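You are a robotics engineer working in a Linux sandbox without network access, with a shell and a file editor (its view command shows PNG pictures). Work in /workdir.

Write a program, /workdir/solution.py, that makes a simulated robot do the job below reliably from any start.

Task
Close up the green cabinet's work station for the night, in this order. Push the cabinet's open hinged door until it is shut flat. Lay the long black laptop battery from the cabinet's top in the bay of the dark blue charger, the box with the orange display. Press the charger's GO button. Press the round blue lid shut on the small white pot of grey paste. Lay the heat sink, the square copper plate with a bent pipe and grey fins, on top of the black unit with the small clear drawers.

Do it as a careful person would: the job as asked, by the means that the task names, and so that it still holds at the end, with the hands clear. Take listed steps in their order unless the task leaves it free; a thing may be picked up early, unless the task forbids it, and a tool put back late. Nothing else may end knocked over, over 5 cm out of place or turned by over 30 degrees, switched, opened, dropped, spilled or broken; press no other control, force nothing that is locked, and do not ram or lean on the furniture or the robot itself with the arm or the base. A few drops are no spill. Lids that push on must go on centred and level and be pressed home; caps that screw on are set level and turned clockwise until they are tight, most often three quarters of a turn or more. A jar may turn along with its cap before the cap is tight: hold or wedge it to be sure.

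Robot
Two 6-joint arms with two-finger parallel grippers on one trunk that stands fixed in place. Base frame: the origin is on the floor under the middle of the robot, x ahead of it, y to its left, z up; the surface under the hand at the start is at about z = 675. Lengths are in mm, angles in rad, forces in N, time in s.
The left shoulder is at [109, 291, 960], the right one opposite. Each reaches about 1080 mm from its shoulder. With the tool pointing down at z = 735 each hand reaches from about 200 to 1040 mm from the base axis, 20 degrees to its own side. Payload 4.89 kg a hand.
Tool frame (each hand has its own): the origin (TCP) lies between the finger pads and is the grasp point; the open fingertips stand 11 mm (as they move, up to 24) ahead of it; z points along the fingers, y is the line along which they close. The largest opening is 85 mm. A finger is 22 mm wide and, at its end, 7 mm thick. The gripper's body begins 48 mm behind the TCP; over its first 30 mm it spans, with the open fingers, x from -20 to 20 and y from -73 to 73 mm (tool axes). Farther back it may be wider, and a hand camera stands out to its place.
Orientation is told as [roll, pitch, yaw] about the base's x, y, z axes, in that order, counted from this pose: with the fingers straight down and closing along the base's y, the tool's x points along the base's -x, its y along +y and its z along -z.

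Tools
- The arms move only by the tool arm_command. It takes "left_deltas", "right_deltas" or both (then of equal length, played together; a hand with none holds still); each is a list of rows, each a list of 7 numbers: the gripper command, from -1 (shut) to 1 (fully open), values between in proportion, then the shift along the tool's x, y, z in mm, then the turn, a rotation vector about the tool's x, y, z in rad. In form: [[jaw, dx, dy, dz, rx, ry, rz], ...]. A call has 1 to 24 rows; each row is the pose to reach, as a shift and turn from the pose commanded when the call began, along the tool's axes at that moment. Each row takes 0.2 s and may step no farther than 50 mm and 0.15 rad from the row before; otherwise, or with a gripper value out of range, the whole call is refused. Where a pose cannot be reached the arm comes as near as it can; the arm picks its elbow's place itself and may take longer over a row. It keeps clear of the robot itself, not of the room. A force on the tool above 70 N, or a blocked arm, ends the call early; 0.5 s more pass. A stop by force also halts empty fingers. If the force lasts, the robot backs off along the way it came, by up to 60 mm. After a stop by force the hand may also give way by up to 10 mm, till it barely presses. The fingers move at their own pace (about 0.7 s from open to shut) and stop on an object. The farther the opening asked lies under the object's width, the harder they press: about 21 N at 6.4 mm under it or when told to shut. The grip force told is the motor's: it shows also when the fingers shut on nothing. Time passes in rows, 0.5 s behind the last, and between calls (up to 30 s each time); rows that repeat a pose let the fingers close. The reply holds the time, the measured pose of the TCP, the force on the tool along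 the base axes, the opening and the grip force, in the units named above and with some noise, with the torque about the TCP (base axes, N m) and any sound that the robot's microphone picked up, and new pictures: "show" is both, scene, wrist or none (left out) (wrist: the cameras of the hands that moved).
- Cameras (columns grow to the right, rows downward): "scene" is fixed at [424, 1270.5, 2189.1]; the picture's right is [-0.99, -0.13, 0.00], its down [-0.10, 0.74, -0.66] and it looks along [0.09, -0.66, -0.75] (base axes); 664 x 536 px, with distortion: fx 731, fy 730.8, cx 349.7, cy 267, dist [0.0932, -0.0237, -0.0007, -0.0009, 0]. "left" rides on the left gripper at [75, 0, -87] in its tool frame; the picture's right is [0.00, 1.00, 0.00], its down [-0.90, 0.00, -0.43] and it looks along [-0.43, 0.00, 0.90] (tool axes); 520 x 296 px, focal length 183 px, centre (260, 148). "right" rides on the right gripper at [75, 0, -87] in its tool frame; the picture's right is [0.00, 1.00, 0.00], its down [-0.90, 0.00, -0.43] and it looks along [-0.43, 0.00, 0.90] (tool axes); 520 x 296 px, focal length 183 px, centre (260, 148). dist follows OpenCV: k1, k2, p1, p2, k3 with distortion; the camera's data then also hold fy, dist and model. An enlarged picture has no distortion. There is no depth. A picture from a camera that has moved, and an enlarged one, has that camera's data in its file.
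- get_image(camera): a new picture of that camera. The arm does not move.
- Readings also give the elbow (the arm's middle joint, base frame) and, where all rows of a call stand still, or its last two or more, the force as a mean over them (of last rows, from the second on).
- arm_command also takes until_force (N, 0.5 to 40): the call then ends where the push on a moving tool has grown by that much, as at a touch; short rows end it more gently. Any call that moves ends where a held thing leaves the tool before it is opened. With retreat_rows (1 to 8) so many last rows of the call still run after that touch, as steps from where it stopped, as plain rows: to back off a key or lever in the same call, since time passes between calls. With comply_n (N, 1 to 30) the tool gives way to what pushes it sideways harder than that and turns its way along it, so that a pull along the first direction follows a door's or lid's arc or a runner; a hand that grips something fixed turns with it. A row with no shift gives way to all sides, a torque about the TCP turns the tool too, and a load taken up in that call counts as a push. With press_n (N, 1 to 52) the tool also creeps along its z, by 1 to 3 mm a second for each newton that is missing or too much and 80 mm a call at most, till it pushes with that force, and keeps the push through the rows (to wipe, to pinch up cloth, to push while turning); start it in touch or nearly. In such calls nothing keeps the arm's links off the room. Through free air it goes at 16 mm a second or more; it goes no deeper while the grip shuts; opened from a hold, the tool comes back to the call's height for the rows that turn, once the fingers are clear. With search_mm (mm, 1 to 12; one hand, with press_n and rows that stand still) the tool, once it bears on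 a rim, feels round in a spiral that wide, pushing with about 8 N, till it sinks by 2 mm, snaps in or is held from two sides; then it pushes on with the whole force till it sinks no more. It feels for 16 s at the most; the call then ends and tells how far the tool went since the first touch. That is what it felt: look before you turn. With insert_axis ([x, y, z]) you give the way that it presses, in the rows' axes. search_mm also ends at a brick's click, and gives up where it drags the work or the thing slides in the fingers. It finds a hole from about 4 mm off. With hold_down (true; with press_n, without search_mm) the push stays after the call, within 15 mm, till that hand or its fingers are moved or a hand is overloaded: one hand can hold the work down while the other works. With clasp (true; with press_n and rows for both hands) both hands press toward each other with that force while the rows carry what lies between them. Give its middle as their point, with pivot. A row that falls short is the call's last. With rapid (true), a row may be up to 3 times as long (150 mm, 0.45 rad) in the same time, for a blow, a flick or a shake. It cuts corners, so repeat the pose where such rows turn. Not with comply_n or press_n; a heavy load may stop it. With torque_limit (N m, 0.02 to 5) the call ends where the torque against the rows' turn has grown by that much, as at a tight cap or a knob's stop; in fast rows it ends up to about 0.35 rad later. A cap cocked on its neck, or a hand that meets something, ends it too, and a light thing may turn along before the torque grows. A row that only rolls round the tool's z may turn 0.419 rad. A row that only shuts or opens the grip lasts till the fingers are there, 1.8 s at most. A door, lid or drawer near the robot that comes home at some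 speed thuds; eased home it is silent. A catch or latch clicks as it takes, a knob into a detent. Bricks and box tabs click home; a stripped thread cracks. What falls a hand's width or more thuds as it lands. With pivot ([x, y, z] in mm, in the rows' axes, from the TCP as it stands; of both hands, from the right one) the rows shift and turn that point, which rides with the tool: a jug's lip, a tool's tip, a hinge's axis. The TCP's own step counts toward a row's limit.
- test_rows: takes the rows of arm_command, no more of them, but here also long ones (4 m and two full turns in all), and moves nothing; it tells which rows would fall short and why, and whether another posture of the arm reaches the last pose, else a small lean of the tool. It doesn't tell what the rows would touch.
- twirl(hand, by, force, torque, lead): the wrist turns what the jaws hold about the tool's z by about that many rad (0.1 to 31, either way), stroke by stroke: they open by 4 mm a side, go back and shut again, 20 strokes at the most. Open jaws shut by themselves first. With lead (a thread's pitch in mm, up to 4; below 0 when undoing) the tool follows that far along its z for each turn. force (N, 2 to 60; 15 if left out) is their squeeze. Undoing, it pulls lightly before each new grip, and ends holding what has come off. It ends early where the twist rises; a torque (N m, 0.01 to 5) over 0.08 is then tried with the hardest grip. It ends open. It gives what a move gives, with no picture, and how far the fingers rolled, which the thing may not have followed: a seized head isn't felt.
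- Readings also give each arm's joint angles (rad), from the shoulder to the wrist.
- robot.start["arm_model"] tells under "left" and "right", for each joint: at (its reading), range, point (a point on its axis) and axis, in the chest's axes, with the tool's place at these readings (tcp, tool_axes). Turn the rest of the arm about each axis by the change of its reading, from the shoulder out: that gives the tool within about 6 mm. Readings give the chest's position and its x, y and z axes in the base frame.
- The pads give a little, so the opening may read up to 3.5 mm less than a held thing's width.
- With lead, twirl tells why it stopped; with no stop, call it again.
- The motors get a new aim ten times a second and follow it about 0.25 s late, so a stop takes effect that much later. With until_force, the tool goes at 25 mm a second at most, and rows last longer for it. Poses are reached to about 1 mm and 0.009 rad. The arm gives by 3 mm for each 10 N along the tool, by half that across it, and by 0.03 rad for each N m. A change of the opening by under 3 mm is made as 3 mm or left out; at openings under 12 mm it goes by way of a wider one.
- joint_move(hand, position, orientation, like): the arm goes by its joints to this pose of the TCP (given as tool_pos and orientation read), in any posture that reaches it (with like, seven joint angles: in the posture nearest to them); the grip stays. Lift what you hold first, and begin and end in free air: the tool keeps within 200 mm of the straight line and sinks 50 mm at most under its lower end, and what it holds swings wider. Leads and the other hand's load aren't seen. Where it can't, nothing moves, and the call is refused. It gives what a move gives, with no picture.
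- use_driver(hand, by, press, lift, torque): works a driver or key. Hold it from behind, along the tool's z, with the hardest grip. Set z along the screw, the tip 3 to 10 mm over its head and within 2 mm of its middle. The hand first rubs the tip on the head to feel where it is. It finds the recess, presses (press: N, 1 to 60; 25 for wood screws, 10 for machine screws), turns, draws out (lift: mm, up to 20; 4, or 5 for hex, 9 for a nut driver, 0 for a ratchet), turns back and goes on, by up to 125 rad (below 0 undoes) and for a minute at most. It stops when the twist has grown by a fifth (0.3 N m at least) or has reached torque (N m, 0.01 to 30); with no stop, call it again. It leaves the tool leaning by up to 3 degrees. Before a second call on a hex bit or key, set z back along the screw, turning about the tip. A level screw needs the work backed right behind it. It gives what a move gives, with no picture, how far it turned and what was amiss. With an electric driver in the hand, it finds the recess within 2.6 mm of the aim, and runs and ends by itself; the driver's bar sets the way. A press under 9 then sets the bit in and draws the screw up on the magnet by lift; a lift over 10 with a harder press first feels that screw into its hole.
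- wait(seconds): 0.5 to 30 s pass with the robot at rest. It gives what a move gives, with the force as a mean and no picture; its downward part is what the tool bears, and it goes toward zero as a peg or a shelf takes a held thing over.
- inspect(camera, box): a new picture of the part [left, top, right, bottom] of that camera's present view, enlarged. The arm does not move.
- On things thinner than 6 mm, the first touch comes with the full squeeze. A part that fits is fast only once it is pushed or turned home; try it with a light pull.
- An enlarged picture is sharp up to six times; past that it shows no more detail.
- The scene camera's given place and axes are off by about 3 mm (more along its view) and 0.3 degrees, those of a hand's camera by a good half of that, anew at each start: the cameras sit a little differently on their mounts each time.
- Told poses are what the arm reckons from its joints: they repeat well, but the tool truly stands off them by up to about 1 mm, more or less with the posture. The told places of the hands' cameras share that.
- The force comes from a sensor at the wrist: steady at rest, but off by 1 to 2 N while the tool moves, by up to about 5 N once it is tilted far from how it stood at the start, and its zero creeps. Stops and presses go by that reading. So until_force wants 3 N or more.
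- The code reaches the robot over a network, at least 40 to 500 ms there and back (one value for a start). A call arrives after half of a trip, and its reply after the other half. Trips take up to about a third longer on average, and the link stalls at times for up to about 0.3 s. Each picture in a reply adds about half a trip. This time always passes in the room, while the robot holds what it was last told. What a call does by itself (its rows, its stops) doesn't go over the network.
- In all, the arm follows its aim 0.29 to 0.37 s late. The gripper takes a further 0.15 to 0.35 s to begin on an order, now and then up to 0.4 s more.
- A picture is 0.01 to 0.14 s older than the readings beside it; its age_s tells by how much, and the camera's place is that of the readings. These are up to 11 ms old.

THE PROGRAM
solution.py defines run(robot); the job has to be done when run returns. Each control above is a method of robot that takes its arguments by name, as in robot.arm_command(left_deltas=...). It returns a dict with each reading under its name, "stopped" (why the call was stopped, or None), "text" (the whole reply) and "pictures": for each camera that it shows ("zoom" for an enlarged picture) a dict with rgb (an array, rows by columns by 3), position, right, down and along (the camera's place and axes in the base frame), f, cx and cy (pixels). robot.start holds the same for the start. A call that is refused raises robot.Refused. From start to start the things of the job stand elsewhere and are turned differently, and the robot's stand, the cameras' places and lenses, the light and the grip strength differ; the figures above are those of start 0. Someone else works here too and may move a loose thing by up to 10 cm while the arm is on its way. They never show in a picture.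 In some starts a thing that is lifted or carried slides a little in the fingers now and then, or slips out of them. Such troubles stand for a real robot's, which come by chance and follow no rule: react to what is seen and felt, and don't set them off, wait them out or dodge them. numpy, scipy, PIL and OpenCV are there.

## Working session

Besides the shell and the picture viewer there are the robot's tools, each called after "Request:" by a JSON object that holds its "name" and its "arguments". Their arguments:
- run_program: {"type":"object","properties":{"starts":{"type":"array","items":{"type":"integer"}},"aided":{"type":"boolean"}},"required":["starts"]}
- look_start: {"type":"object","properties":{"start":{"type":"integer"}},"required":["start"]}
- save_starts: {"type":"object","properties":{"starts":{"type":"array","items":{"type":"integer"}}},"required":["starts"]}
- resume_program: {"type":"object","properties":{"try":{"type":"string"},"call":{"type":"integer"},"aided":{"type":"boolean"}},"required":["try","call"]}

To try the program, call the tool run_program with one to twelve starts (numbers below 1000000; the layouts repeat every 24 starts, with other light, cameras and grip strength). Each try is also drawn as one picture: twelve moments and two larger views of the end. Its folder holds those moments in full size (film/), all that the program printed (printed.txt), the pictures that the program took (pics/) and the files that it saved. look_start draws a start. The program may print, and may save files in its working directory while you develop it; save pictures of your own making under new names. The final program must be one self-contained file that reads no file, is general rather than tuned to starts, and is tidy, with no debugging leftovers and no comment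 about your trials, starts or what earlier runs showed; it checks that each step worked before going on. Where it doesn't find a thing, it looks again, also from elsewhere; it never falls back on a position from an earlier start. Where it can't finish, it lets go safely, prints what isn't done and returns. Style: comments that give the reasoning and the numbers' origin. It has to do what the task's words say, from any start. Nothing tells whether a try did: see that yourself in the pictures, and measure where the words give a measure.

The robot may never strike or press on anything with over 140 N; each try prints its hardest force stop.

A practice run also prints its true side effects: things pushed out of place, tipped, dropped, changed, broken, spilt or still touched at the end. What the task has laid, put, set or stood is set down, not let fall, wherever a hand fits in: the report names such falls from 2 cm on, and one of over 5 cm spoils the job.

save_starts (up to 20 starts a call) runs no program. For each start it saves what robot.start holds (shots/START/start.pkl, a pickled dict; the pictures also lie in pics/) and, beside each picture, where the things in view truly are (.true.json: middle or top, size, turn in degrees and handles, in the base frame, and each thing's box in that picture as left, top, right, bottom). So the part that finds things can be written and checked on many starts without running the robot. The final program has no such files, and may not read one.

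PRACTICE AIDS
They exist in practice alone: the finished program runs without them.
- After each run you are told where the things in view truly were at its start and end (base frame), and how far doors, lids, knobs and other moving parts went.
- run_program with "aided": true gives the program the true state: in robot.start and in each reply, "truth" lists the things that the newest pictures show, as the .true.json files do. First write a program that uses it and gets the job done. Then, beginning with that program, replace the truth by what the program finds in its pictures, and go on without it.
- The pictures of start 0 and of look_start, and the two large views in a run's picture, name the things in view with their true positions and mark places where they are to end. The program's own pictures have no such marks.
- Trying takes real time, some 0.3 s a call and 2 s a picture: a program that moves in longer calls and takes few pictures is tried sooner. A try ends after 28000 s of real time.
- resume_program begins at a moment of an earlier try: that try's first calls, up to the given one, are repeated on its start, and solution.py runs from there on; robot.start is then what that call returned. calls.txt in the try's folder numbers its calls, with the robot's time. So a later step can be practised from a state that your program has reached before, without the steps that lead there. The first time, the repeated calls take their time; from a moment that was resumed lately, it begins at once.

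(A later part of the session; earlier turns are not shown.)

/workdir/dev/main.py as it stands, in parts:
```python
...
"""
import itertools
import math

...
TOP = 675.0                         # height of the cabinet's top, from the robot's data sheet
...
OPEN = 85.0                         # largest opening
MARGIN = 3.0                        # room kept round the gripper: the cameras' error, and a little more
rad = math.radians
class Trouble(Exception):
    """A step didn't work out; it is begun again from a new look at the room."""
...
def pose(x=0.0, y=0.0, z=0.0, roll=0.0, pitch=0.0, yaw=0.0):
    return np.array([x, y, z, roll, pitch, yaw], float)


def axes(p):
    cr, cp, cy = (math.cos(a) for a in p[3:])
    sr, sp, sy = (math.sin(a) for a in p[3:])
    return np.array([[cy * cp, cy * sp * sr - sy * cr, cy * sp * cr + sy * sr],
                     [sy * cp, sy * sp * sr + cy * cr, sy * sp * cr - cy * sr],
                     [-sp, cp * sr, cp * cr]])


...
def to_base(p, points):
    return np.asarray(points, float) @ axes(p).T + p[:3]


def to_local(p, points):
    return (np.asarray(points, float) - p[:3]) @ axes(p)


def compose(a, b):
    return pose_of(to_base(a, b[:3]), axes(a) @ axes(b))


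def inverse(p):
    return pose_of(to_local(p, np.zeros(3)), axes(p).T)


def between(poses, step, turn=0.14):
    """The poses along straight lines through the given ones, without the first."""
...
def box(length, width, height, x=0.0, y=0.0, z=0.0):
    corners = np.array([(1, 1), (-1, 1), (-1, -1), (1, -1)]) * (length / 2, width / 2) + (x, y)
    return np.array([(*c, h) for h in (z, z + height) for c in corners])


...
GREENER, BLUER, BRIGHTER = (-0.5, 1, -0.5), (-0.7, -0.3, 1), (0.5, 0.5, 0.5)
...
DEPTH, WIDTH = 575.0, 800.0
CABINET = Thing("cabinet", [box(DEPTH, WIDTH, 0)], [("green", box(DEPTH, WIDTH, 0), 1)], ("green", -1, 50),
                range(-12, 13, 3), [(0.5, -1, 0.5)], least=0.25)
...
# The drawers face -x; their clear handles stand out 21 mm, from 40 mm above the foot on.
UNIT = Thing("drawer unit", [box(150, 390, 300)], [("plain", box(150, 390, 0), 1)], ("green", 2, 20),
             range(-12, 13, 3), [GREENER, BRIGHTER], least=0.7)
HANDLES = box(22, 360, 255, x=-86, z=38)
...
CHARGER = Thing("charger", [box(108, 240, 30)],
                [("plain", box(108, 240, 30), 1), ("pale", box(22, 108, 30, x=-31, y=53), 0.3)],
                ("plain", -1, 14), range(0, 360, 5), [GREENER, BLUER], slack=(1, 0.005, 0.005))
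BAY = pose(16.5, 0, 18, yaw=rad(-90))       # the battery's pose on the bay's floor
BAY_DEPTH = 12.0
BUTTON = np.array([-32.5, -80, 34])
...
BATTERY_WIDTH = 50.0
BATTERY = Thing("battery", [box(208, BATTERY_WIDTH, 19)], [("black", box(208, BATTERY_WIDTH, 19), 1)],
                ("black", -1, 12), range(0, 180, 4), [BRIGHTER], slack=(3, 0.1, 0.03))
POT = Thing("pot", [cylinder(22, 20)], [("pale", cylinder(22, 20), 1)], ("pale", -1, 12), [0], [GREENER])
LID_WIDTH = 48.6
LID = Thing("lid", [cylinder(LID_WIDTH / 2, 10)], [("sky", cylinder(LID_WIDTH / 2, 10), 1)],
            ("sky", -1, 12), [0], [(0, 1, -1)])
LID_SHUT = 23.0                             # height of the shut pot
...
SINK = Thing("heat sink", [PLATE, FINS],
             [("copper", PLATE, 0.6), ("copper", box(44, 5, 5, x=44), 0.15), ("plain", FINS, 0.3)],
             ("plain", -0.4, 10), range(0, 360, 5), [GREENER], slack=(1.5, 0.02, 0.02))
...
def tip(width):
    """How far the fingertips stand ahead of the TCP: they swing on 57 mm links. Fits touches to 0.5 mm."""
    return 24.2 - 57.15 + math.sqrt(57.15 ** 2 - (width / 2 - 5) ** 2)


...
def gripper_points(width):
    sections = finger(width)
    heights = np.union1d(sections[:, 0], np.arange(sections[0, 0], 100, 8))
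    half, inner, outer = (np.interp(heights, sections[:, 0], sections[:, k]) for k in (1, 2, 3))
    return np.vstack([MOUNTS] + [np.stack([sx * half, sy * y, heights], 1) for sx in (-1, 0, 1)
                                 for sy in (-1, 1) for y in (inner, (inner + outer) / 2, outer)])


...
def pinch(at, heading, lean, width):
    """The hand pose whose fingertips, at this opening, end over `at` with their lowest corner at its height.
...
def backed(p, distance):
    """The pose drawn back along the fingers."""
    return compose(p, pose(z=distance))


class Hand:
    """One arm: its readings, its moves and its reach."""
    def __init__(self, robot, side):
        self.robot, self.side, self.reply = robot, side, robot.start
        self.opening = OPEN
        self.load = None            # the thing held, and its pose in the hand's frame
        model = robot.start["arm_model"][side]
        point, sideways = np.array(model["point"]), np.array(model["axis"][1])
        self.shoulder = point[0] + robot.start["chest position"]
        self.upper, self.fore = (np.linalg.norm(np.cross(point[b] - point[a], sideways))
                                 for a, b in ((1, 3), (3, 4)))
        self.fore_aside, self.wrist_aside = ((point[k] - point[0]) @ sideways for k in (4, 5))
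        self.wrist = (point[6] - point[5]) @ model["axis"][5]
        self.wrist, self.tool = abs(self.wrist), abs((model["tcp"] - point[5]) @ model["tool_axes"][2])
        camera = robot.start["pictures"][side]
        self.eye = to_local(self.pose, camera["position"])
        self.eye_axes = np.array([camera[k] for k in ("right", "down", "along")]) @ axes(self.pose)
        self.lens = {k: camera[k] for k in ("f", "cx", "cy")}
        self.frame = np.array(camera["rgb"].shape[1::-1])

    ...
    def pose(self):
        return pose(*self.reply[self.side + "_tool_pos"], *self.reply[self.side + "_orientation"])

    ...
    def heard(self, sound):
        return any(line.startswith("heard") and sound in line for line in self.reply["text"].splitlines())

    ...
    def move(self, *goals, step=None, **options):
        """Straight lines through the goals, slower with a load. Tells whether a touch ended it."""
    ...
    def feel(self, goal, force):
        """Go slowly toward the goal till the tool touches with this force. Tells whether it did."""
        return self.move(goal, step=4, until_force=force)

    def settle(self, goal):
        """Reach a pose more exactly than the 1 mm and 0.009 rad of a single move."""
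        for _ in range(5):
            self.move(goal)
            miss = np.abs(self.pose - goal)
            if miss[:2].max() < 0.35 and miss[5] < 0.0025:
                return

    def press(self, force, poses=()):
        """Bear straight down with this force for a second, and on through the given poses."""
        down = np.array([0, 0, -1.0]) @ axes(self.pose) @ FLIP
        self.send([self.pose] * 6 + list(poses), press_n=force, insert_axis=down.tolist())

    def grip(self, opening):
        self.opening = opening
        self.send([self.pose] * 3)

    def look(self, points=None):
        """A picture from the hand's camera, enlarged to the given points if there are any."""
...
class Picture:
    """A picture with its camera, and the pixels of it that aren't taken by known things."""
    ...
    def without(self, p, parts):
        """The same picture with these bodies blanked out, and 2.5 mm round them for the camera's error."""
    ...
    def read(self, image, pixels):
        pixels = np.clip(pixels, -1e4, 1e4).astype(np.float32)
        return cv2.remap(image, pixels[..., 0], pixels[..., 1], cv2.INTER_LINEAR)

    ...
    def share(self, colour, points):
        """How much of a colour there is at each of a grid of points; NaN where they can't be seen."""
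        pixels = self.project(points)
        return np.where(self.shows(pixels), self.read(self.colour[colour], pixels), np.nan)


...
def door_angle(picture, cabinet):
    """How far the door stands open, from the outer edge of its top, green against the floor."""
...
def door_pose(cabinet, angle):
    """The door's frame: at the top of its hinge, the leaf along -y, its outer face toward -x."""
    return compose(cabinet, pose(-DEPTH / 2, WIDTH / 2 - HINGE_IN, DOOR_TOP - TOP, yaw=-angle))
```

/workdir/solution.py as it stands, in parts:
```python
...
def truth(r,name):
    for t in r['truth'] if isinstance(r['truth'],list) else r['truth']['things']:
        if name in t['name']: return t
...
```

```bash
cd /workdir; python3 - <<'E'
s=open('dev/main.py').read()
s=s.replace('''[("plain", box(150, 390, 0), 1)], ("green", 2, 20),
             range(-12, 13, 3), [GREENER, BRIGHTER], least=0.7)''','''[("plain", box(150, 390, 0), 3)], ("green", 1, 20),
             range(-12, 13, 3), [GREENER, BRIGHTER], least=2.6)''')
s=s.replace("MARGIN = 3.0                        # room kept round the gripper: the cameras' error, and a little more","MARGIN = 5.0                        # room kept round the gripper, for the cameras' error")
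s=s.replace('''        self.wrist = (point[6] - point[5]) @ model["axis"][5]
        self.wrist, self.tool = abs(self.wrist), abs((model["tcp"] - point[5]) @ model["tool_axes"][2])
''','''        self.wrist = abs((point[6] - point[4]) @ model["axis"][5])
        self.tool = abs((model["tcp"] - point[5]) @ model["tool_axes"][2])
''')
s+='''

# ---------------------------------------------------------------- planning

Grasp = collections.namedtuple("Grasp", "pose width opening cost")      # pose in the thing's frame
Goal = collections.namedtuple("Goal", "pose standoff")                  # the thing's pose; where the hand looks from

# The battery stands 7 mm out of the bay, so it is taken by its top 9 mm; and 16 mm off its
# middle, which brings its near end into the camera's view.
BATTERY_GRASPS = [Grasp(pinch((-16 * math.cos(heading), 0, 10), heading, rad(lean), BATTERY_WIDTH),
                        BATTERY_WIDTH, BATTERY_WIDTH + 16, lean / 10)
                  for lean in (0, 10, 20) for heading in (0, math.pi)]
LID_GRASPS = [Grasp(pinch((0, 0, 1.5), rad(heading), rad(lean), LID_WIDTH), LID_WIDTH, LID_WIDTH + gap,
                    lean / 10 + (20 - gap) / 10)
              for lean in (0, 15) for heading in range(-150, 151, 30) for gap in (20, 12)]
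# The arm reaches the unit's top only with a leaning hand. The fins give a deeper hold than the plate.
SINK_GRASPS = [Grasp(pinch(at, rad(heading + back), rad(lean), width), width, width + gap,
                     cost + abs(lean - 25) / 20 + (20 - gap) / 10)
               for at, heading, width, cost in (((79, 58, 1.5), 90, 28, 0), ((0, 0, 1), 0, 44, 3))
               for back in (0, 180) for lean in (25, 15, 35, 45) for gap in (20, 12)]


def distance(points, p, part):
    """Distance of each point from the box round a body; below zero inside."""
    local = to_local(p, points)
    out = np.maximum(part.min(0) - local, local - part.max(0))
    return np.linalg.norm(np.maximum(out, 0), axis=1) + np.minimum(out.max(1), 0)


class Room:
    """Where everything was last seen, and what a hand can do among it."""

    def __init__(self):
        self.at = {}

    def bodies(self, skip):
        cabinet = self.at[CABINET]
        # The top is set low so that fingertips may go down to it. Plug and cord stand out from the wall.
        yield cabinet, box(DEPTH, WIDTH, TOP, z=-TOP - MARGIN - 8)
        yield cabinet, box(100, 3000, 2000, x=DEPTH / 2 + 58, z=-TOP)
        yield cabinet, box(100, 3000, 220, x=DEPTH / 2 + 25, z=50)
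        for thing, p in self.at.items():
            if thing is not CABINET and thing not in skip:
                for part in thing.parts + [HANDLES] * (thing is UNIT):
                    yield p, part

    def gap(self, points, radii=0.0, skip=()):
        return min((distance(points, p, part) - radii).min() for p, part in self.bodies(skip))

    def clearance(self, hand, p, opening, skip=()):
        """The room left round arm, gripper and load at a pose; minus infinity out of reach."""
        links = hand.links(p)
        if links is None:
            return -math.inf
        points = gripper_points(opening)
        if hand.load:
            points = np.vstack([points, to_base(hand.load[1], hand.load[0].points)])
        radii = np.concatenate([links[1], np.zeros(len(points))])
        return self.gap(np.vstack([links[0], to_base(p, points)]), radii, skip)

    def is_free(self, hand, poses, opening, skip=(), margin=MARGIN):
        return all(self.clearance(hand, p, opening, skip) > margin for p in [poses[0]] + between(poses, 15))

    def route(self, hand, goal):
        """The lowest free way to a pose: straight, over things, or by way of the open front of the top."""
        start = hand.pose
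        opening = max(hand.opening, hand.width)
        # Where the hand begins or ends close to something, the way must only get no closer.
        margin = min(12, *(self.clearance(hand, p, opening) - 0.5 for p in (start, goal)))
        front = to_base(self.at[CABINET], (-70, 0, 0))[0]
        for drawn in (0, 60, 130, 250):
            for height in (0, 70, 110, 200, 345, 400):
                a, b = (p + pose(-np.clip(p[0] - front, 0, drawn), 0, max(TOP + height - p[2], 0)) for p in (start, goal))
                level = pose(z=max(a[2], b[2]))
                for way in ([a, b], [a, np.where(level, level, a), np.where(level, level, b)]):
                    if np.isfinite(margin) and self.is_free(hand, [start, *way, goal], opening, margin=margin):
                        return [*way, goal]
        raise Trouble("no free way for the arm")

    def viewpoints(self, hand, thing):
        """Free hand poses from which the camera has the thing close, clear of the fingers and of the unit."""
        target = to_base(self.at[thing], thing.middle)
        for slant, heading in sorted(itertools.product((10, 25, 40), range(-90, 91, 30)),
                                     key=lambda view: view[0] + abs(view[1]) / 2):
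            p = pose(pitch=-rad(slant - 10), yaw=rad(heading))
            eye = target + axes(pose(pitch=-rad(slant), yaw=p[5]))[:, 2] * max(190, 150 + thing.radius)
            p[:3] = eye - axes(p) @ hand.eye
            if (self.clearance(hand, p, OPEN) > 15
                    and distance(np.linspace(target, eye, 20), self.at[UNIT], UNIT.parts[0]).min() > 3):
                yield p

    def can_grasp(self, hand, thing, at, grasp, margin=MARGIN):
        p = compose(at, grasp.pose)
        return (self.is_free(hand, [p, backed(p, 80)], grasp.opening, [thing], margin)
                and self.is_free(hand, [p, p + pose(z=45)], grasp.width, [thing], margin))

    def placing(self, hand, thing, held, width, goals, onto):
        """The first goal that the hand can reach with the thing lying in it as `held`; None if there is none."""
        for goal in goals:
            p = compose(goal.pose, inverse(held))
            standoff = p + pose(*axes(pose(yaw=p[5])) @ goal.standoff)
            above = p + pose(z=goal.standoff[2])
            if (self.is_free(hand, [p, above, standoff], width, [thing, onto])
                    and self.is_free(hand, [p, p + pose(z=45)], width + 12, [thing, onto])
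                    and self.gap(to_base(compose(standoff, held), thing.points), skip=[thing]) > MARGIN):
                return goal, standoff
        return None

    def drag_plan(self, hand, thing, grasps, holds):
        """The shortest slide over the top after which the thing can be grasped: the hand's poses and opening."""
        start = self.at[thing]
        room = min(MARGIN, self.gap(to_base(start, thing.points), skip=[thing]) - 1)
        holds = [hold for hold in holds if self.can_grasp(hand, thing, start, hold)]
        steps = range(-120, 121, 10)
        for dx, dy, turn in sorted(itertools.product(steps, steps, range(-30, 31, 10)),
                                   key=lambda m: math.hypot(m[0], m[1]) + abs(m[2])):
            end = start + pose(dx, dy, yaw=rad(turn))
            outline = to_local(self.at[CABINET], to_base(end, thing.corners))[:, :2]
            if (not holds or math.hypot(dx, dy) < 15 or (np.abs(outline) > (DEPTH / 2 + 5, WIDTH / 2 - 20)).any()
                    or self.gap(to_base(end, thing.points), skip=[thing]) < room
                    or not any(self.can_grasp(hand, thing, end, grasp, MARGIN + 7) for grasp in grasps)):
                continue
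            way = [start] + between([start, end], 10, 0.07)
            if all(self.gap(to_base(p, thing.points), skip=[thing]) >= room for p in way):
                for hold in holds:
                    poses = [compose(p, hold.pose) for p in way]
                    if self.is_free(hand, poses, hold.opening, [thing]):
                        return poses, hold.opening
        raise Trouble(f"the {thing.name} can't be reached where it lies")


def drag_hold(at, heading, lean, opening, cost=0):
    """Fingertips set on a thing's top, with their lowest corner on the point."""
    ahead = 11 * math.cos(lean) * np.array([math.cos(heading), math.sin(heading), 0]) * (lean > 0)
    return Grasp(pinch(at + ahead, heading, lean, opening), opening, opening, cost)


# Two fingertips spread along the battery steer it; in tight places they move toward its free side.
BATTERY_HOLDS = [drag_hold((0, -inward * side, 19), rad(90 * side), rad(lean), 76)
                 for inward in (0, 7, 13) for lean in (20, 30, 40) for side in (1, -1)]
SINK_HOLDS = [drag_hold((0, 0, 5), rad(heading), rad(lean), 20) for lean in (20, 35) for heading in range(0, 360, 45)]


# ---------------------------------------------------------------- the job

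class Station:
    def __init__(self, robot):
        self.robot, self.room = robot, Room()
        self.left, self.right = Hand(robot, "left"), Hand(robot, "right")
        self.at = self.room.at
        self.picture = None         # the last close picture
        self.origin = None          # the hand's pose where it took up its load
        self.failures = 0

    # -------- moving and looking

    def travel(self, goal, opening=None):
        hand = self.left
        if opening is not None and opening < hand.opening:
            hand.opening = opening
        hand.move(*self.room.route(hand, goal))
        if opening is not None and abs(hand.width - opening) > 2:
            hand.grip(opening)

    def overview(self, x, y, lean, heading=0):
        """A wide picture with the camera high over a point of the top, above the unit's height."""
        p = pose(pitch=-rad(lean), yaw=self.at[CABINET][5] + rad(heading))
        p[:3] = to_base(self.at[CABINET], (x, y, 470)) - axes(p) @ self.left.eye
        self.travel(p, OPEN)
        return self.left.look()

    def door_view(self):
        return self.overview(-DEPTH / 2, 110, -20)

    def find_furniture(self):
        hands = (self.left, self.right)
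        pictures = [hand.look() for hand in hands] + [Picture(self.robot.get_image(camera="scene")["pictures"]["scene"])]
        # Only the top is green at its own height from every side.
        cabinet = search(CABINET, pictures, pose(750, 0, TOP), (1200, 1800), cell=8, merge=np.min)
        if cabinet is None:
            raise Trouble("the cabinet isn't in view")
        self.at[CABINET] = cabinet
        aside = 25 * self.failures
        pictures = [self.overview(-195, 180 + aside, 0), self.overview(-250, 130 - aside, 30)]
        cabinet = fit(CABINET, pictures, cabinet, 40)
        if cabinet is None:
            raise Trouble("the cabinet's edges aren't clear")
        unit = search(UNIT, pictures[1:], cabinet, (DEPTH, WIDTH), cell=4)
        if unit is not None:
            unit = fit(UNIT, pictures[1:] + [self.left.look(to_base(unit, UNIT.corners))], unit, 15)
        if unit is None:
            raise Trouble("the drawer unit isn't in view")
        self.at[CABINET], self.at[UNIT] = cabinet, unit

    def survey(self, needed, wanted=()):
        """Find things roughly, from further viewpoints for as long as a needed one is missing."""
        missing = [*needed, *wanted]
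        views = [(-195, 180, 0), (-60, 230, 0), (-150, -20, 0), (-40, 330, -10, -60)]
        for view in views:
            picture = self.overview(*view).without(self.at[UNIT], UNIT.parts)
            for thing in list(missing):
                found = search(thing, [picture], self.at[CABINET], (DEPTH + 20, WIDTH))
                if found is None:
                    self.at.pop(thing, None)
                else:
                    self.at[thing] = found
                    missing.remove(thing)
            if not set(needed) & set(missing):
                return
        raise Trouble(f"the {missing[0].name} isn't in view")

    def measure(self, thing, picture=None):
        """Find the thing exactly, in a close picture of where it was. Tells whether it was there."""
        last = self.at[thing]
        middle = pose(*to_base(last, thing.middle), yaw=self.at[CABINET][5])
        if picture is None:
            picture = self.left.look(to_base(last, thing.middle + (thing.corners - thing.middle) * (1 + 25 / thing.radius)))
        picture = picture.without(self.at[UNIT], UNIT.parts)
        found = search(thing, [picture], middle, (2 * thing.radius + 90,) * 2, cell=2)
        if found is not None:
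            found = fit(thing, [picture], found)
        if found is None:
            return False
        self.at[thing], self.picture = found, picture
        return True

    def locate(self, thing):
        views = list(self.room.viewpoints(self.left, thing))
        for view in views[self.failures % 3::4][:2]:
            self.travel(view, OPEN)
            if self.measure(thing):
                return
        raise Trouble(f"the {thing.name} isn't where it was")

    # -------- taking and putting

    def clutter(self, thing, grasp):
        """The share of the fingertips' way in that isn't bare top: the cord or the spreader may lie there."""
        p = compose(self.at[thing], grasp.pose)
        ys = np.arange(grasp.width / 2 + 2, grasp.opening / 2 + 10)
        way = to_base(p, [[(x, y, -tip(grasp.width)) for y in (*ys, *-ys)] for x in range(-14, 15, 2)])
        if way[..., 2].min() > TOP + 7:
            return 0.0
        way[..., 2] = TOP + 3
        return np.nan_to_num(1 - self.picture.without(self.at[thing], thing.parts).share("green", way)).mean()

    def best_grasp(self, thing, grasps, heading):
        def cost(grasp):
            return grasp.cost + abs(compose(self.at[thing], grasp.pose)[5] - heading) / 2 + 60 * self.clutter(thing, grasp)

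        return next((g for g in sorted(grasps, key=cost) if self.room.can_grasp(self.left, thing, self.at[thing], g)), None)

    def drag(self, thing, grasps, holds):
        """Slide a thing out of a place where the fingers don't fit round it, with the fingertips on its top."""
        hand = self.left
        poses, opening = self.room.drag_plan(hand, thing, grasps, holds)
        above = poses[0] + pose(z=7)
        self.travel(backed(above, 70), opening)
        hand.move(above)
        if not hand.feel(poses[0] - pose(z=7), 4):
            raise Trouble(f"the {thing.name} wasn't under the fingertips")
        sunk = pose(z=hand.pose[2] - poses[0][2])
        # At 13 N the pads hold better on the thing than the thing does on the top.
        hand.press(13, [p + sunk for p in poses[1:]])
        above = poses[-1] + sunk + pose(z=10)
        hand.move(above, backed(above, 60))
        self.at[thing] = compose(poses[-1], compose(inverse(poses[0]), self.at[thing]))
        self.locate(thing)

    def take(self, thing, grasps, goals, onto, heading=0.0, holds=()):
        """Pick the thing up in a way that also lets it be put at one of the goals."""
        hand = self.left
        grasps = [g for g in grasps if self.room.placing(hand, thing, inverse(g.pose), g.width, goals, onto)]
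        for _ in range(7):
            grasp = self.best_grasp(thing, grasps, heading)
            if grasp is None:
                self.drag(thing, grasps, holds)
                continue
            goal = compose(self.at[thing], grasp.pose)
            off = compose(inverse(backed(goal, 80)), hand.pose)
            if np.abs(off[:3]).max() < 12 and np.abs(off[3:]).max() < 0.15:
                break
            # The last look is from just above it: someone may have moved it meanwhile.
            self.travel(backed(goal, 80), grasp.opening)
            if not self.measure(thing):
                raise Trouble(f"the {thing.name} isn't where it was")
        else:
            raise Trouble(f"no grasp on the {thing.name}")
        hand.opening = grasp.opening
        hand.move(backed(goal, 80), backed(goal, 30))
        if hand.feel(goal, 5) and hand.pose[2] > goal[2] + 2:
            raise Trouble(f"the fingers met something beside the {thing.name}")
        hand.grip(0)
        # The pads give by up to 3.5 mm.
        if not grasp.width - 4 < hand.width < grasp.width + 2.5:
            hand.grip(grasp.opening)
            raise Trouble(f"the fingers didn't close on the {thing.name}")
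        self.origin = hand.pose
        held = compose(inverse(hand.pose), self.at.pop(thing))
        held[1] -= to_base(held, grasp.pose[:3])[1]         # the fingers centre what they take
        hand.load = thing, held

    def carry(self, goals, onto):
        """Bring the load to the place from which its goal is looked at, as low as the way allows."""
        hand = self.left
        thing, held = hand.load
        width, load, hand.load = hand.width, hand.load, None
        plan = self.room.placing(hand, thing, held, width, goals, onto)
        hand.load = load
        if plan is None:
            raise Trouble(f"no room to put the {thing.name} down")
        goal, standoff = plan
        if hand.pose[2] < standoff[2] - 3:
            hand.move(hand.pose + pose(z=min(standoff[2] - hand.pose[2], 35)))
        self.travel(standoff)
        return goal

    def align(self, goal, onto):
        """The hand pose that sets the load at its goal. Load and support are measured in the same
        picture, so the camera's own error drops out and a slide in the fingers is made up for."""
        hand = self.left
        thing, held = hand.load
        seat = compose(inverse(self.at[onto]), goal.pose)
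        guess = compose(hand.pose, held)
        near = np.vstack([to_base(guess, thing.points), to_base(self.at[onto], onto.points)])
        picture = hand.look(near[to_local(hand.pose, near)[:, 0] < 25])
        found = fit(thing, [picture], guess, 8, slack=(2, 0.02, 0.06))
        if found is None:
            raise Trouble(f"the {thing.name} lies askew in the fingers")
        support = fit(onto, [picture.without(found, thing.parts)], self.at[onto], 8, slack=(2, 0.003, 0.003))
        if support is None:
            raise Trouble(f"the {onto.name} isn't where it was")
        hand.load = thing, compose(inverse(hand.pose), found)
        self.at[onto] = support
        return compose(compose(support, seat), inverse(hand.load[1]))

    def release(self):
        hand = self.left
        thing, held = hand.load
        self.at[thing], hand.load = compose(hand.pose, held), None
        hand.grip(min(hand.width + 12, OPEN))
        hand.move(hand.pose + pose(z=45))

    def touch(self, point, force, depth):
        """Feel straight down for a surface with the shut fingertips. Gives its height, or None."""
        hand = self.left
        spots = (pinch(point, self.at[CABINET][5] + rad(heading), rad(lean), 0) for lean in (0, 15, 30)
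                 for heading in sorted(range(-90, 91, 30), key=lambda h: abs(rad(h) - hand.pose[5])))
        spot = next((p for p in spots if self.room.is_free(hand, [p + pose(z=12), p + pose(z=45)], 0)), None)
        if spot is None:
            raise Trouble("no room for the fingertips")
        self.travel(spot + pose(z=45), 0)
        hand.move(spot + pose(z=14))
        touched = hand.feel(spot - pose(z=depth), force)
        return point[2] + hand.pose[2] - spot[2] if touched else None

    def recover(self):
        """Set a load down where it came from, and get the fingers clear."""
        hand = self.left
        if hand.load:
            try:
                hand.move(hand.pose + pose(z=15))
                self.travel(self.origin + pose(z=35))
                hand.feel(self.origin - pose(z=12), 4)
                self.release()
            except Trouble as trouble:
                print(trouble)
        for p in (backed(hand.pose, 50), hand.pose + pose(z=50)):
            if not hand.load and self.room.clearance(hand, p, hand.width) > MARGIN:
                hand.move(p)
                break

    # -------- the steps

    def shut_door(self):
        cabinet, hand = self.at[CABINET], self.right
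        angle = door_angle(self.door_view(), cabinet)
        if angle == 0:
            return
        # The left arm would have to fold too tightly here. The fingertips push 25 mm under the door's
        # top and 50 mm short of its handle, and lean so that nothing else meets the cabinet's edge.
        push = pinch((-11, -285, -27), 0, rad(15), 0)
        way = [compose(door_pose(cabinet, a), push) for a in np.linspace(angle + rad(6), -rad(3), 12)]
        if any(hand.links(p) is None for p in way):
            raise Trouble("the door is out of reach")
        self.overview(-150, 230, 0)
        rest = pose(400, -330, 1100)    # before its own shoulder, out of the left arm's way
        hand.opening = 0
        hand.move(way[0] + pose(y=-150, z=300), way[0] + pose(z=130), way[0])
        try:
            # The catch takes at a few newtons; 12 N is home without leaning on the cabinet.
            home = hand.move(*way[1:], step=10, until_force=12)
            ajar = -to_local(door_pose(cabinet, 0), compose(hand.pose, inverse(push))[:3])[0]
        finally:
            back = hand.pose - pose(*axes(cabinet)[:, 0] * 60)
            hand.move(back, back + pose(z=200), rest)
        if not home or door_angle(self.door_view(), cabinet) > 0:
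            raise Trouble("the door still stands open")

    def seat_battery(self):
        hand = self.left
        self.survey([CHARGER, BATTERY], [POT, LID, SINK])
        self.locate(CHARGER)
        self.locate(BATTERY)
        # Seen from 35 mm short of the bay, the ends of both battery and charger are in view.
        bay = compose(self.at[CHARGER], BAY)
        goals = [Goal(compose(bay, pose(yaw=turn)), (-35, 0, BAY_DEPTH + 12)) for turn in (0, math.pi)]
        self.take(BATTERY, BATTERY_GRASPS, goals, CHARGER, bay[5], BATTERY_HOLDS)
        if abs(hand.load[1][5]) > math.pi / 2:      # both ends are alike
            hand.load = BATTERY, compose(hand.load[1], pose(yaw=math.pi))
        for _ in range(3):
            seated = self.align(self.carry(goals, CHARGER), CHARGER)
            above = seated + pose(z=BAY_DEPTH + 4)
            hand.move(above + pose(z=6))
            hand.settle(above)
            hand.feel(seated - pose(z=3), 4)
            # The fingertips meet the rim 2 mm before the battery lies on the floor.
            if hand.pose[2] < seated[2] + 6:
                break
            hand.move(above + pose(z=8))
        else:
            raise Trouble("the battery doesn't go into the bay")
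        self.release()
        # With an end or a side on the rim its middle would be 6 mm higher.
        top = to_base(compose(self.at[CHARGER], BAY), (0, 0, BATTERY.height))
        top[2] = TOP + BAY[2] + BATTERY.height
        height = self.touch(top, 6, 5)
        if height is None or height > top[2] + 3:
            raise Trouble("the battery doesn't lie flat in the bay")
        hand.move(hand.pose + pose(z=40))

    def press_go(self):
        hand = self.left
        if self.failures:
            self.survey([CHARGER])
            self.locate(CHARGER)
        # The button's 2 mm of travel take about 4 N.
        height = self.touch(to_base(self.at[CHARGER], BUTTON), 8 + 2 * self.failures, 6)
        clicked = hand.heard("click")
        hand.move(hand.pose + pose(z=40))
        if height is None or not clicked:
            raise Trouble("the GO button didn't click")

    def close_pot(self):
        hand = self.left
        self.survey([POT, LID], [SINK])
        self.locate(POT)
        self.locate(LID)
        # Seen from 48 mm beyond the pot, the lid doesn't hide it.
        shut = self.at[POT] + pose(z=LID_SHUT - LID.height)
        goals = [Goal(shut + pose(yaw=rad(turn)), (48, 0, height)) for height in (17, 32)
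                 for turn in sorted(range(-180, 180, 30), key=abs)]
        self.take(LID, LID_GRASPS, goals, POT)
        seated = self.align(self.carry(goals, POT), POT)
        hand.move(seated + pose(z=17))
        hand.settle(seated + pose(z=11))
        hand.feel(seated, 4)
        # It snaps on at about 10 N, and would slide in the fingers from 18 N on.
        hand.press(14)
        snapped = hand.heard("snap")
        self.release()
        top = pose(*self.at[POT][:2], TOP + LID_SHUT)[:3]
        height = self.touch(top, 4, 5)
        if height is None or height > top[2] + 2.5:
            raise Trouble("the lid doesn't sit down on the pot")
        hand.press(25)
        snapped = snapped or hand.heard("snap")
        hand.move(hand.pose + pose(z=40))
        if not snapped:
            raise Trouble("the lid didn't snap")

    def shelve_sink(self):
        hand, unit = self.left, self.at[UNIT]
        self.survey([SINK])
        self.locate(SINK)
        # Turns at which it leaves the most room on the narrow top, at the end that the arm reaches best.
        goals = []
        for turn, end in itertools.product(range(0, 360, 15), (25, 60)):
            corners = to_base(pose(yaw=rad(turn)), SINK.corners)
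            low, high = corners.min(0), corners.max(0)
            there = pose(-(low[0] + high[0]) / 2, UNIT.corners[:, 1].max() - end - high[1], UNIT.height, yaw=rad(turn))
            goals.append((high[0] - low[0] - end / 3, Goal(compose(unit, there), (0, 0, 25))))
        goals = [goal for _, goal in sorted(goals, key=lambda g: g[0])]
        self.take(SINK, SINK_GRASPS, goals, UNIT, holds=SINK_HOLDS)
        goal = self.carry(goals, UNIT)
        if not hand.feel(hand.pose - pose(z=35), 4):
            raise Trouble("the unit's top wasn't under the heat sink")
        self.release()
        picture = hand.look()
        plate = to_base(goal.pose, [[(x, y, 5) for x in range(-40, 41, 4)] for y in range(-40, 41, 4)])
        if np.nanmean(picture.share("copper", plate)) < 0.1:
            raise Trouble("the heat sink doesn't lie on the unit")

    def withdraw(self):
        self.overview(-195, 180, 0)


def run(robot):
    station = Station(robot)
    steps = [("find the cabinet", station.find_furniture), ("shut the door", station.shut_door),
             ("lay the battery in the charger", station.seat_battery), ("press GO", station.press_go),
             ("press the lid on the pot", station.close_pot), ("lay the heat sink on the unit", station.shelve_sink),
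             ("withdraw", station.withdraw)]
    for k, (name, step) in enumerate(steps):
        for station.failures in range(8):
            try:
                step()
                break
            except Trouble as trouble:
                print(f"{name}: {trouble}")
                station.recover()
        else:
            print("Not done:", ", ".join(name for name, _ in steps[k:]))
            return
    print("All done.")
'''
s=s.replace("import itertools\n","import collections\nimport itertools\n")
open('dev/main.py','w').write(s)
E
cat > dev/wrap.py <<'E'


# ======== dev wrapper (not part of the final program)
import pickle as _pk, sys as _sys, time as _time, traceback as _tb, os as _os
_run = run
_LOG = open('log.txt', 'w')
def _f(p): return 'None' if p is None else '[' + ' '.join('%.1f' % v for v in np.r_[p[:3], np.degrees(p[3:])]) + ']'
def _log(*a): print(*a, file=_LOG, flush=True)
class _Proxy:
    def __init__(s, r): s._r = r; s.start = r.start; s.Refused = r.Refused; s.n = 0; s.truth = {}
    def __getattr__(s, k):
        fn = getattr(s._r, k)
        def call(**kw):
            r = fn(**kw); s.n += 1
            fr = _sys._getframe(1); names = []
            while fr and fr.f_code.co_name not in ('run', '_run'):
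                names.append(fr.f_code.co_name); fr = fr.f_back
            who = '>'.join(n for n in names[::-1] if n not in ('send', 'w', '<listcomp>'))
            h = 'right' if 'right_deltas' in kw else 'left'
            if k == 'arm_command':
                extra = [l for l in r['text'].split('\n') if not l.startswith(('stopped', 'left_', 'right_', 'chest', 'time', 'left joints', 'right joints', 'stops so'))]
                _log(s.n, '%.1f' % r['time'], who, len(kw[h + '_deltas']), _f(np.r_[r[h + '_tool_pos'], r[h + '_orientation']]), 'F', r[h + '_contact_force'], 'w', r[h + '_width'], r[h + '_gripper_force'], ('TOUCH' if 'as was asked' in r['stopped'] else r['stopped']) if r['stopped'] else '', *extra)
            else:
                _log(s.n, who, k, kw)
                for t in r.get('truth') or []: s.truth[t['name']] = t
                if r.get('pictures'):
                    d = dict(list(r['pictures'].values())[0]); d['truth'] = r.get('truth')
                    hand = getattr(_Proxy, 'station').left; d['hand'] = hand.pose; d['width'] = hand.width; d['load'] = hand.load and (hand.load[0].name, hand.load[1])
                    d['at'] = {t.name: p for t, p in _Proxy.station.at.items()}
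                    _pk.dump(d, open('p%03d.pkl' % s.n, 'wb'))
            return r
        return call
_NAMES = {'charger': 'battery charger', 'battery': 'high-capacity spare battery', 'pot': 'thermal paste pot', 'lid': 'paste pot lid', 'heat sink': 'copper heat sink'}
def _wrapv(fn):
    def w(thing, *a, **k):
        p = fn(thing, *a, **k)
        t = _Proxy.me.truth.get(_NAMES.get(thing.name)); e = ''
        if t and p is not None:
            mid = thing.middle if thing is not SINK else (28.5, 35, 5.5)
            e = 'err %s yaw %s tilt %s' % (np.round(to_base(p, mid) - t['centre'], 1), t.get('yaw'), t.get('tilt'))
        _log('     ', fn.__name__, thing.name, _f(p), e)
        return p
    return w
search, fit = _wrapv(search), _wrapv(fit)
_init = Station.__init__
def _i(self, robot): _Proxy.station = self; _init(self, robot)
Station.__init__ = _i
_print = print
def print(*a, **k):
    _print(*a, **k)
    if 'file' not in k: _print('!!', *a, file=_LOG, flush=True)
def run(robot):
    _Proxy.me = _Proxy(robot); t = _time.process_time()
    _pk.dump(robot.start, open('start.pkl', 'wb'))
    _run(_Proxy.me)
    _log('cpu', _time.process_time() - t)
E
cat > dev/build.sh <<'E'
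cd /workdir; if [ "$1" = final ]; then cp dev/main.py solution.py; else cat dev/main.py dev/wrap.py > solution.py; fi; python3 -c "import solution" && rm -f log.txt
E
sh dev/build.sh
```

```text
(no output)
```

Request:
{"name": "run_program", "arguments": {"starts": [1], "aided": true}}

```text
start 1: the program ran to its end; ended at 103 s after 76 calls; force stops 0; side effects: none; picture: runs/009_start1/film.png
truly, at the start (base frame, mm): green cabinet left door middle [436.0, 243.0, 341.0], turned to 15.0 degrees (shut 0.0, open 100.0); high-capacity spare battery middle [811.0, -3.0, 686.0], turned 91.0 degrees; battery charger bay top [655.0, 50.0, 693.0], turned -90.0 degrees; charge button middle [606.0, -30.0, 707.0], slid to -0.0 (shut 0.0, open 2.0); thermal paste pot middle [731.0, 222.0, 685.0], turned -101.0 degrees; copper heat sink middle [950.0, 260.0, 680.0], turned 21.0 degrees; small parts cabinet top top [920.0, -140.0, 975.0], turned -90.0 degrees
truly, at the end (base frame, mm): green cabinet left door middle [485.0, 238.0, 341.0], turned to -0.0 degrees (shut 0.0, open 100.0); high-capacity spare battery middle [811.0, -3.0, 686.0], turned 91.0 degrees; battery charger bay top [655.0, 50.0, 693.0], turned -90.0 degrees; charge button middle [606.0, -30.0, 707.0], slid to -0.0 (shut 0.0, open 2.0); thermal paste pot middle [731.0, 222.0, 685.0], turned -101.0 degrees; copper heat sink middle [950.0, 260.0, 680.0], turned 21.0 degrees; small parts cabinet top top [920.0, -140.0, 975.0], turned -90.0 degrees; top left small parts cabinet drawer middle [915.0, 5.0, 923.0], slid to 0.0 (shut 0.0, open 125.0); second left small parts cabinet drawer middle [915.0, 5.0, 850.0], slid to 0.0 (shut 0.0, open 125.0); third left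 small parts cabinet drawer middle [915.0, 5.0, 777.0], slid to 0.0 (shut 0.0, open 125.0); battery charger middle [638.0, 50.0, 690.0], turned -90.0 degrees; top second small parts cabinet drawer middle [915.0, -92.0, 923.0], slid to 0.0 (shut 0.0, open 125.0); second second small parts cabinet drawer middle [915.0, -92.0, 850.0], slid to 0.0 (shut 0.0, open 125.0); laptop processor middle [876.0, -92.0, 761.0], turned -90.0 degrees; third second small parts cabinet drawer middle [915.0, -92.0, 777.0], slid to 0.0 (shut 0.0, open 125.0); bottom left small parts cabinet drawer middle [915.0, 5.0, 704.0], slid to 0.0 (shut 0.0, open 125.0)
truly, parts that move: green cabinet left door turns from 0 (shut) to 100 (open) degrees: 15 at the start, -0 to 15 on the way, -0 at the end; charge button slides from 0 (shut) to 2 (open) mm: -0 at the start, -0 to -0 on the way, -0 at the end; top left small parts cabinet drawer slides from 0 (shut) to 125 (open) mm: 0 at the start, 0 to 0 on the way, 0 at the end; second left small parts cabinet drawer slides from 0 (shut) to 125 (open) mm: 0 at the start, 0 to 0 on the way, 0 at the end; top second small parts cabinet drawer slides from 0 (shut) to 125 (open) mm: 0 at the start, 0 to 0 on the way, 0 at the end; third left small parts cabinet drawer slides from 0 (shut) to 125 (open) mm: 0 at the start, 0 to 0 on the way, 0 at the end; green cabinet right door turns from 0 (shut) to 100 (open) degrees: 0 at the start, 0 to 0 on the way, 0 at the end; second second small parts cabinet drawer slides from 0 (shut) to 125 (open) mm: 0 at the start, 0 to 0 on the way, 0 at the end
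shut the door: the door still stands open
lay the battery in the charger: the battery can't be reached where it lies
lay the battery in the charger: the battery can't be reached where it lies
lay the battery in the charger: the battery can't be reached where it lies
lay the battery in the charger: the battery can't be reached where it lies
lay the battery in the charger: the battery can't be reached where it lies
lay the battery in the charger: the battery can't be reached where it lies
lay the battery in the charger: the battery can't be reached where it lies
lay the battery in the charger: the battery can't be reached where it lies
Not done: lay the battery in the charger, press GO, press the lid on the pot, lay the heat sink on the unit, withdraw
```

```bash
cd /workdir; ls; wc -l dev/main.py; cat dev/build.sh; cat dev/wrap.py
```

```text
dev
pics
runs
shots
solution.py
start0
1012 dev/main.py
cd /workdir; if [ "$1" = final ]; then cp dev/main.py solution.py; else cat dev/main.py dev/wrap.py > solution.py; fi; python3 -c "import solution" && rm -f log.txt


# ======== dev wrapper (not part of the final program)
import pickle as _pk, sys as _sys, time as _time, traceback as _tb, os as _os
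_run = run
_LOG = open('log.txt', 'w')
def _f(p): return 'None' if p is None else '[' + ' '.join('%.1f' % v for v in np.r_[p[:3], np.degrees(p[3:])]) + ']'
def _log(*a): print(*a, file=_LOG, flush=True)
class _Proxy:
    def __init__(s, r): s._r = r; s.start = r.start; s.Refused = r.Refused; s.n = 0; s.truth = {}
    def __getattr__(s, k):
        fn = getattr(s._r, k)
        def call(**kw):
            r = fn(**kw); s.n += 1
            fr = _sys._getframe(1); names = []
            while fr and fr.f_code.co_name not in ('run', '_run'):
                names.append(fr.f_code.co_name); fr = fr.f_back
            who = '>'.join(n for n in names[::-1] if n not in ('send', 'w', '<listcomp>'))
            h = 'right' if 'right_deltas' in kw else 'left'
            if k == 'arm_command':
                extra = [l for l in r['text'].split('\n') if not l.startswith(('stopped', 'left_', 'right_', 'chest', 'time', 'left joints', 'right joints', 'stops so'))]
                _log(s.n, '%.1f' % r['time'], who, len(kw[h + '_deltas']), _f(np.r_[r[h + '_tool_pos'], r[h + '_orientation']]), 'F', r[h + '_contact_force'], 'w', r[h + '_width'], r[h + '_gripper_force'], ('TOUCH' if 'as was asked' in r['stopped'] else r['stopped']) if r['stopped'] else '', *extra)
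            else:
                _log(s.n, who, k, kw)
                for t in r.get('truth') or []: s.truth[t['name']] = t
                if r.get('pictures'):
                    d = dict(list(r['pictures'].values())[0]); d['truth'] = r.get('truth')
                    hand = getattr(_Proxy, 'station').left; d['hand'] = hand.pose; d['width'] = hand.width; d['load'] = hand.load and (hand.load[0].name, hand.load[1])
                    d['at'] = {t.name: p for t, p in _Proxy.station.at.items()}
                    _pk.dump(d, open('p%03d.pkl' % s.n, 'wb'))
            return r
        return call
_NAMES = {'charger': 'battery charger', 'battery': 'high-capacity spare battery', 'pot': 'thermal paste pot', 'lid': 'paste pot lid', 'heat sink': 'copper heat sink'}
def _wrapv(fn):
    def w(thing, *a, **k):
        p = fn(thing, *a, **k)
        t = _Proxy.me.truth.get(_NAMES.get(thing.name)); e = ''
        if t and p is not None:
            mid = thing.middle if thing is not SINK else (28.5, 35, 5.5)
            e = 'err %s yaw %s tilt %s' % (np.round(to_base(p, mid) - t['centre'], 1), t.get('yaw'), t.get('tilt'))
        _log('     ', fn.__name__, thing.name, _f(p), e)
        return p
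    return w
search, fit = _wrapv(search), _wrapv(fit)
_init = Station.__init__
def _i(self, robot): _Proxy.station = self; _init(self, robot)
Station.__init__ = _i
_print = print
def print(*a, **k):
    _print(*a, **k)
    if 'file' not in k: _print('!!', *a, file=_LOG, flush=True)
def run(robot):
    _Proxy.me = _Proxy(robot); t = _time.process_time()
    _pk.dump(robot.start, open('start.pkl', 'wb'))
    _run(_Proxy.me)
    _log('cpu', _time.process_time() - t)
```

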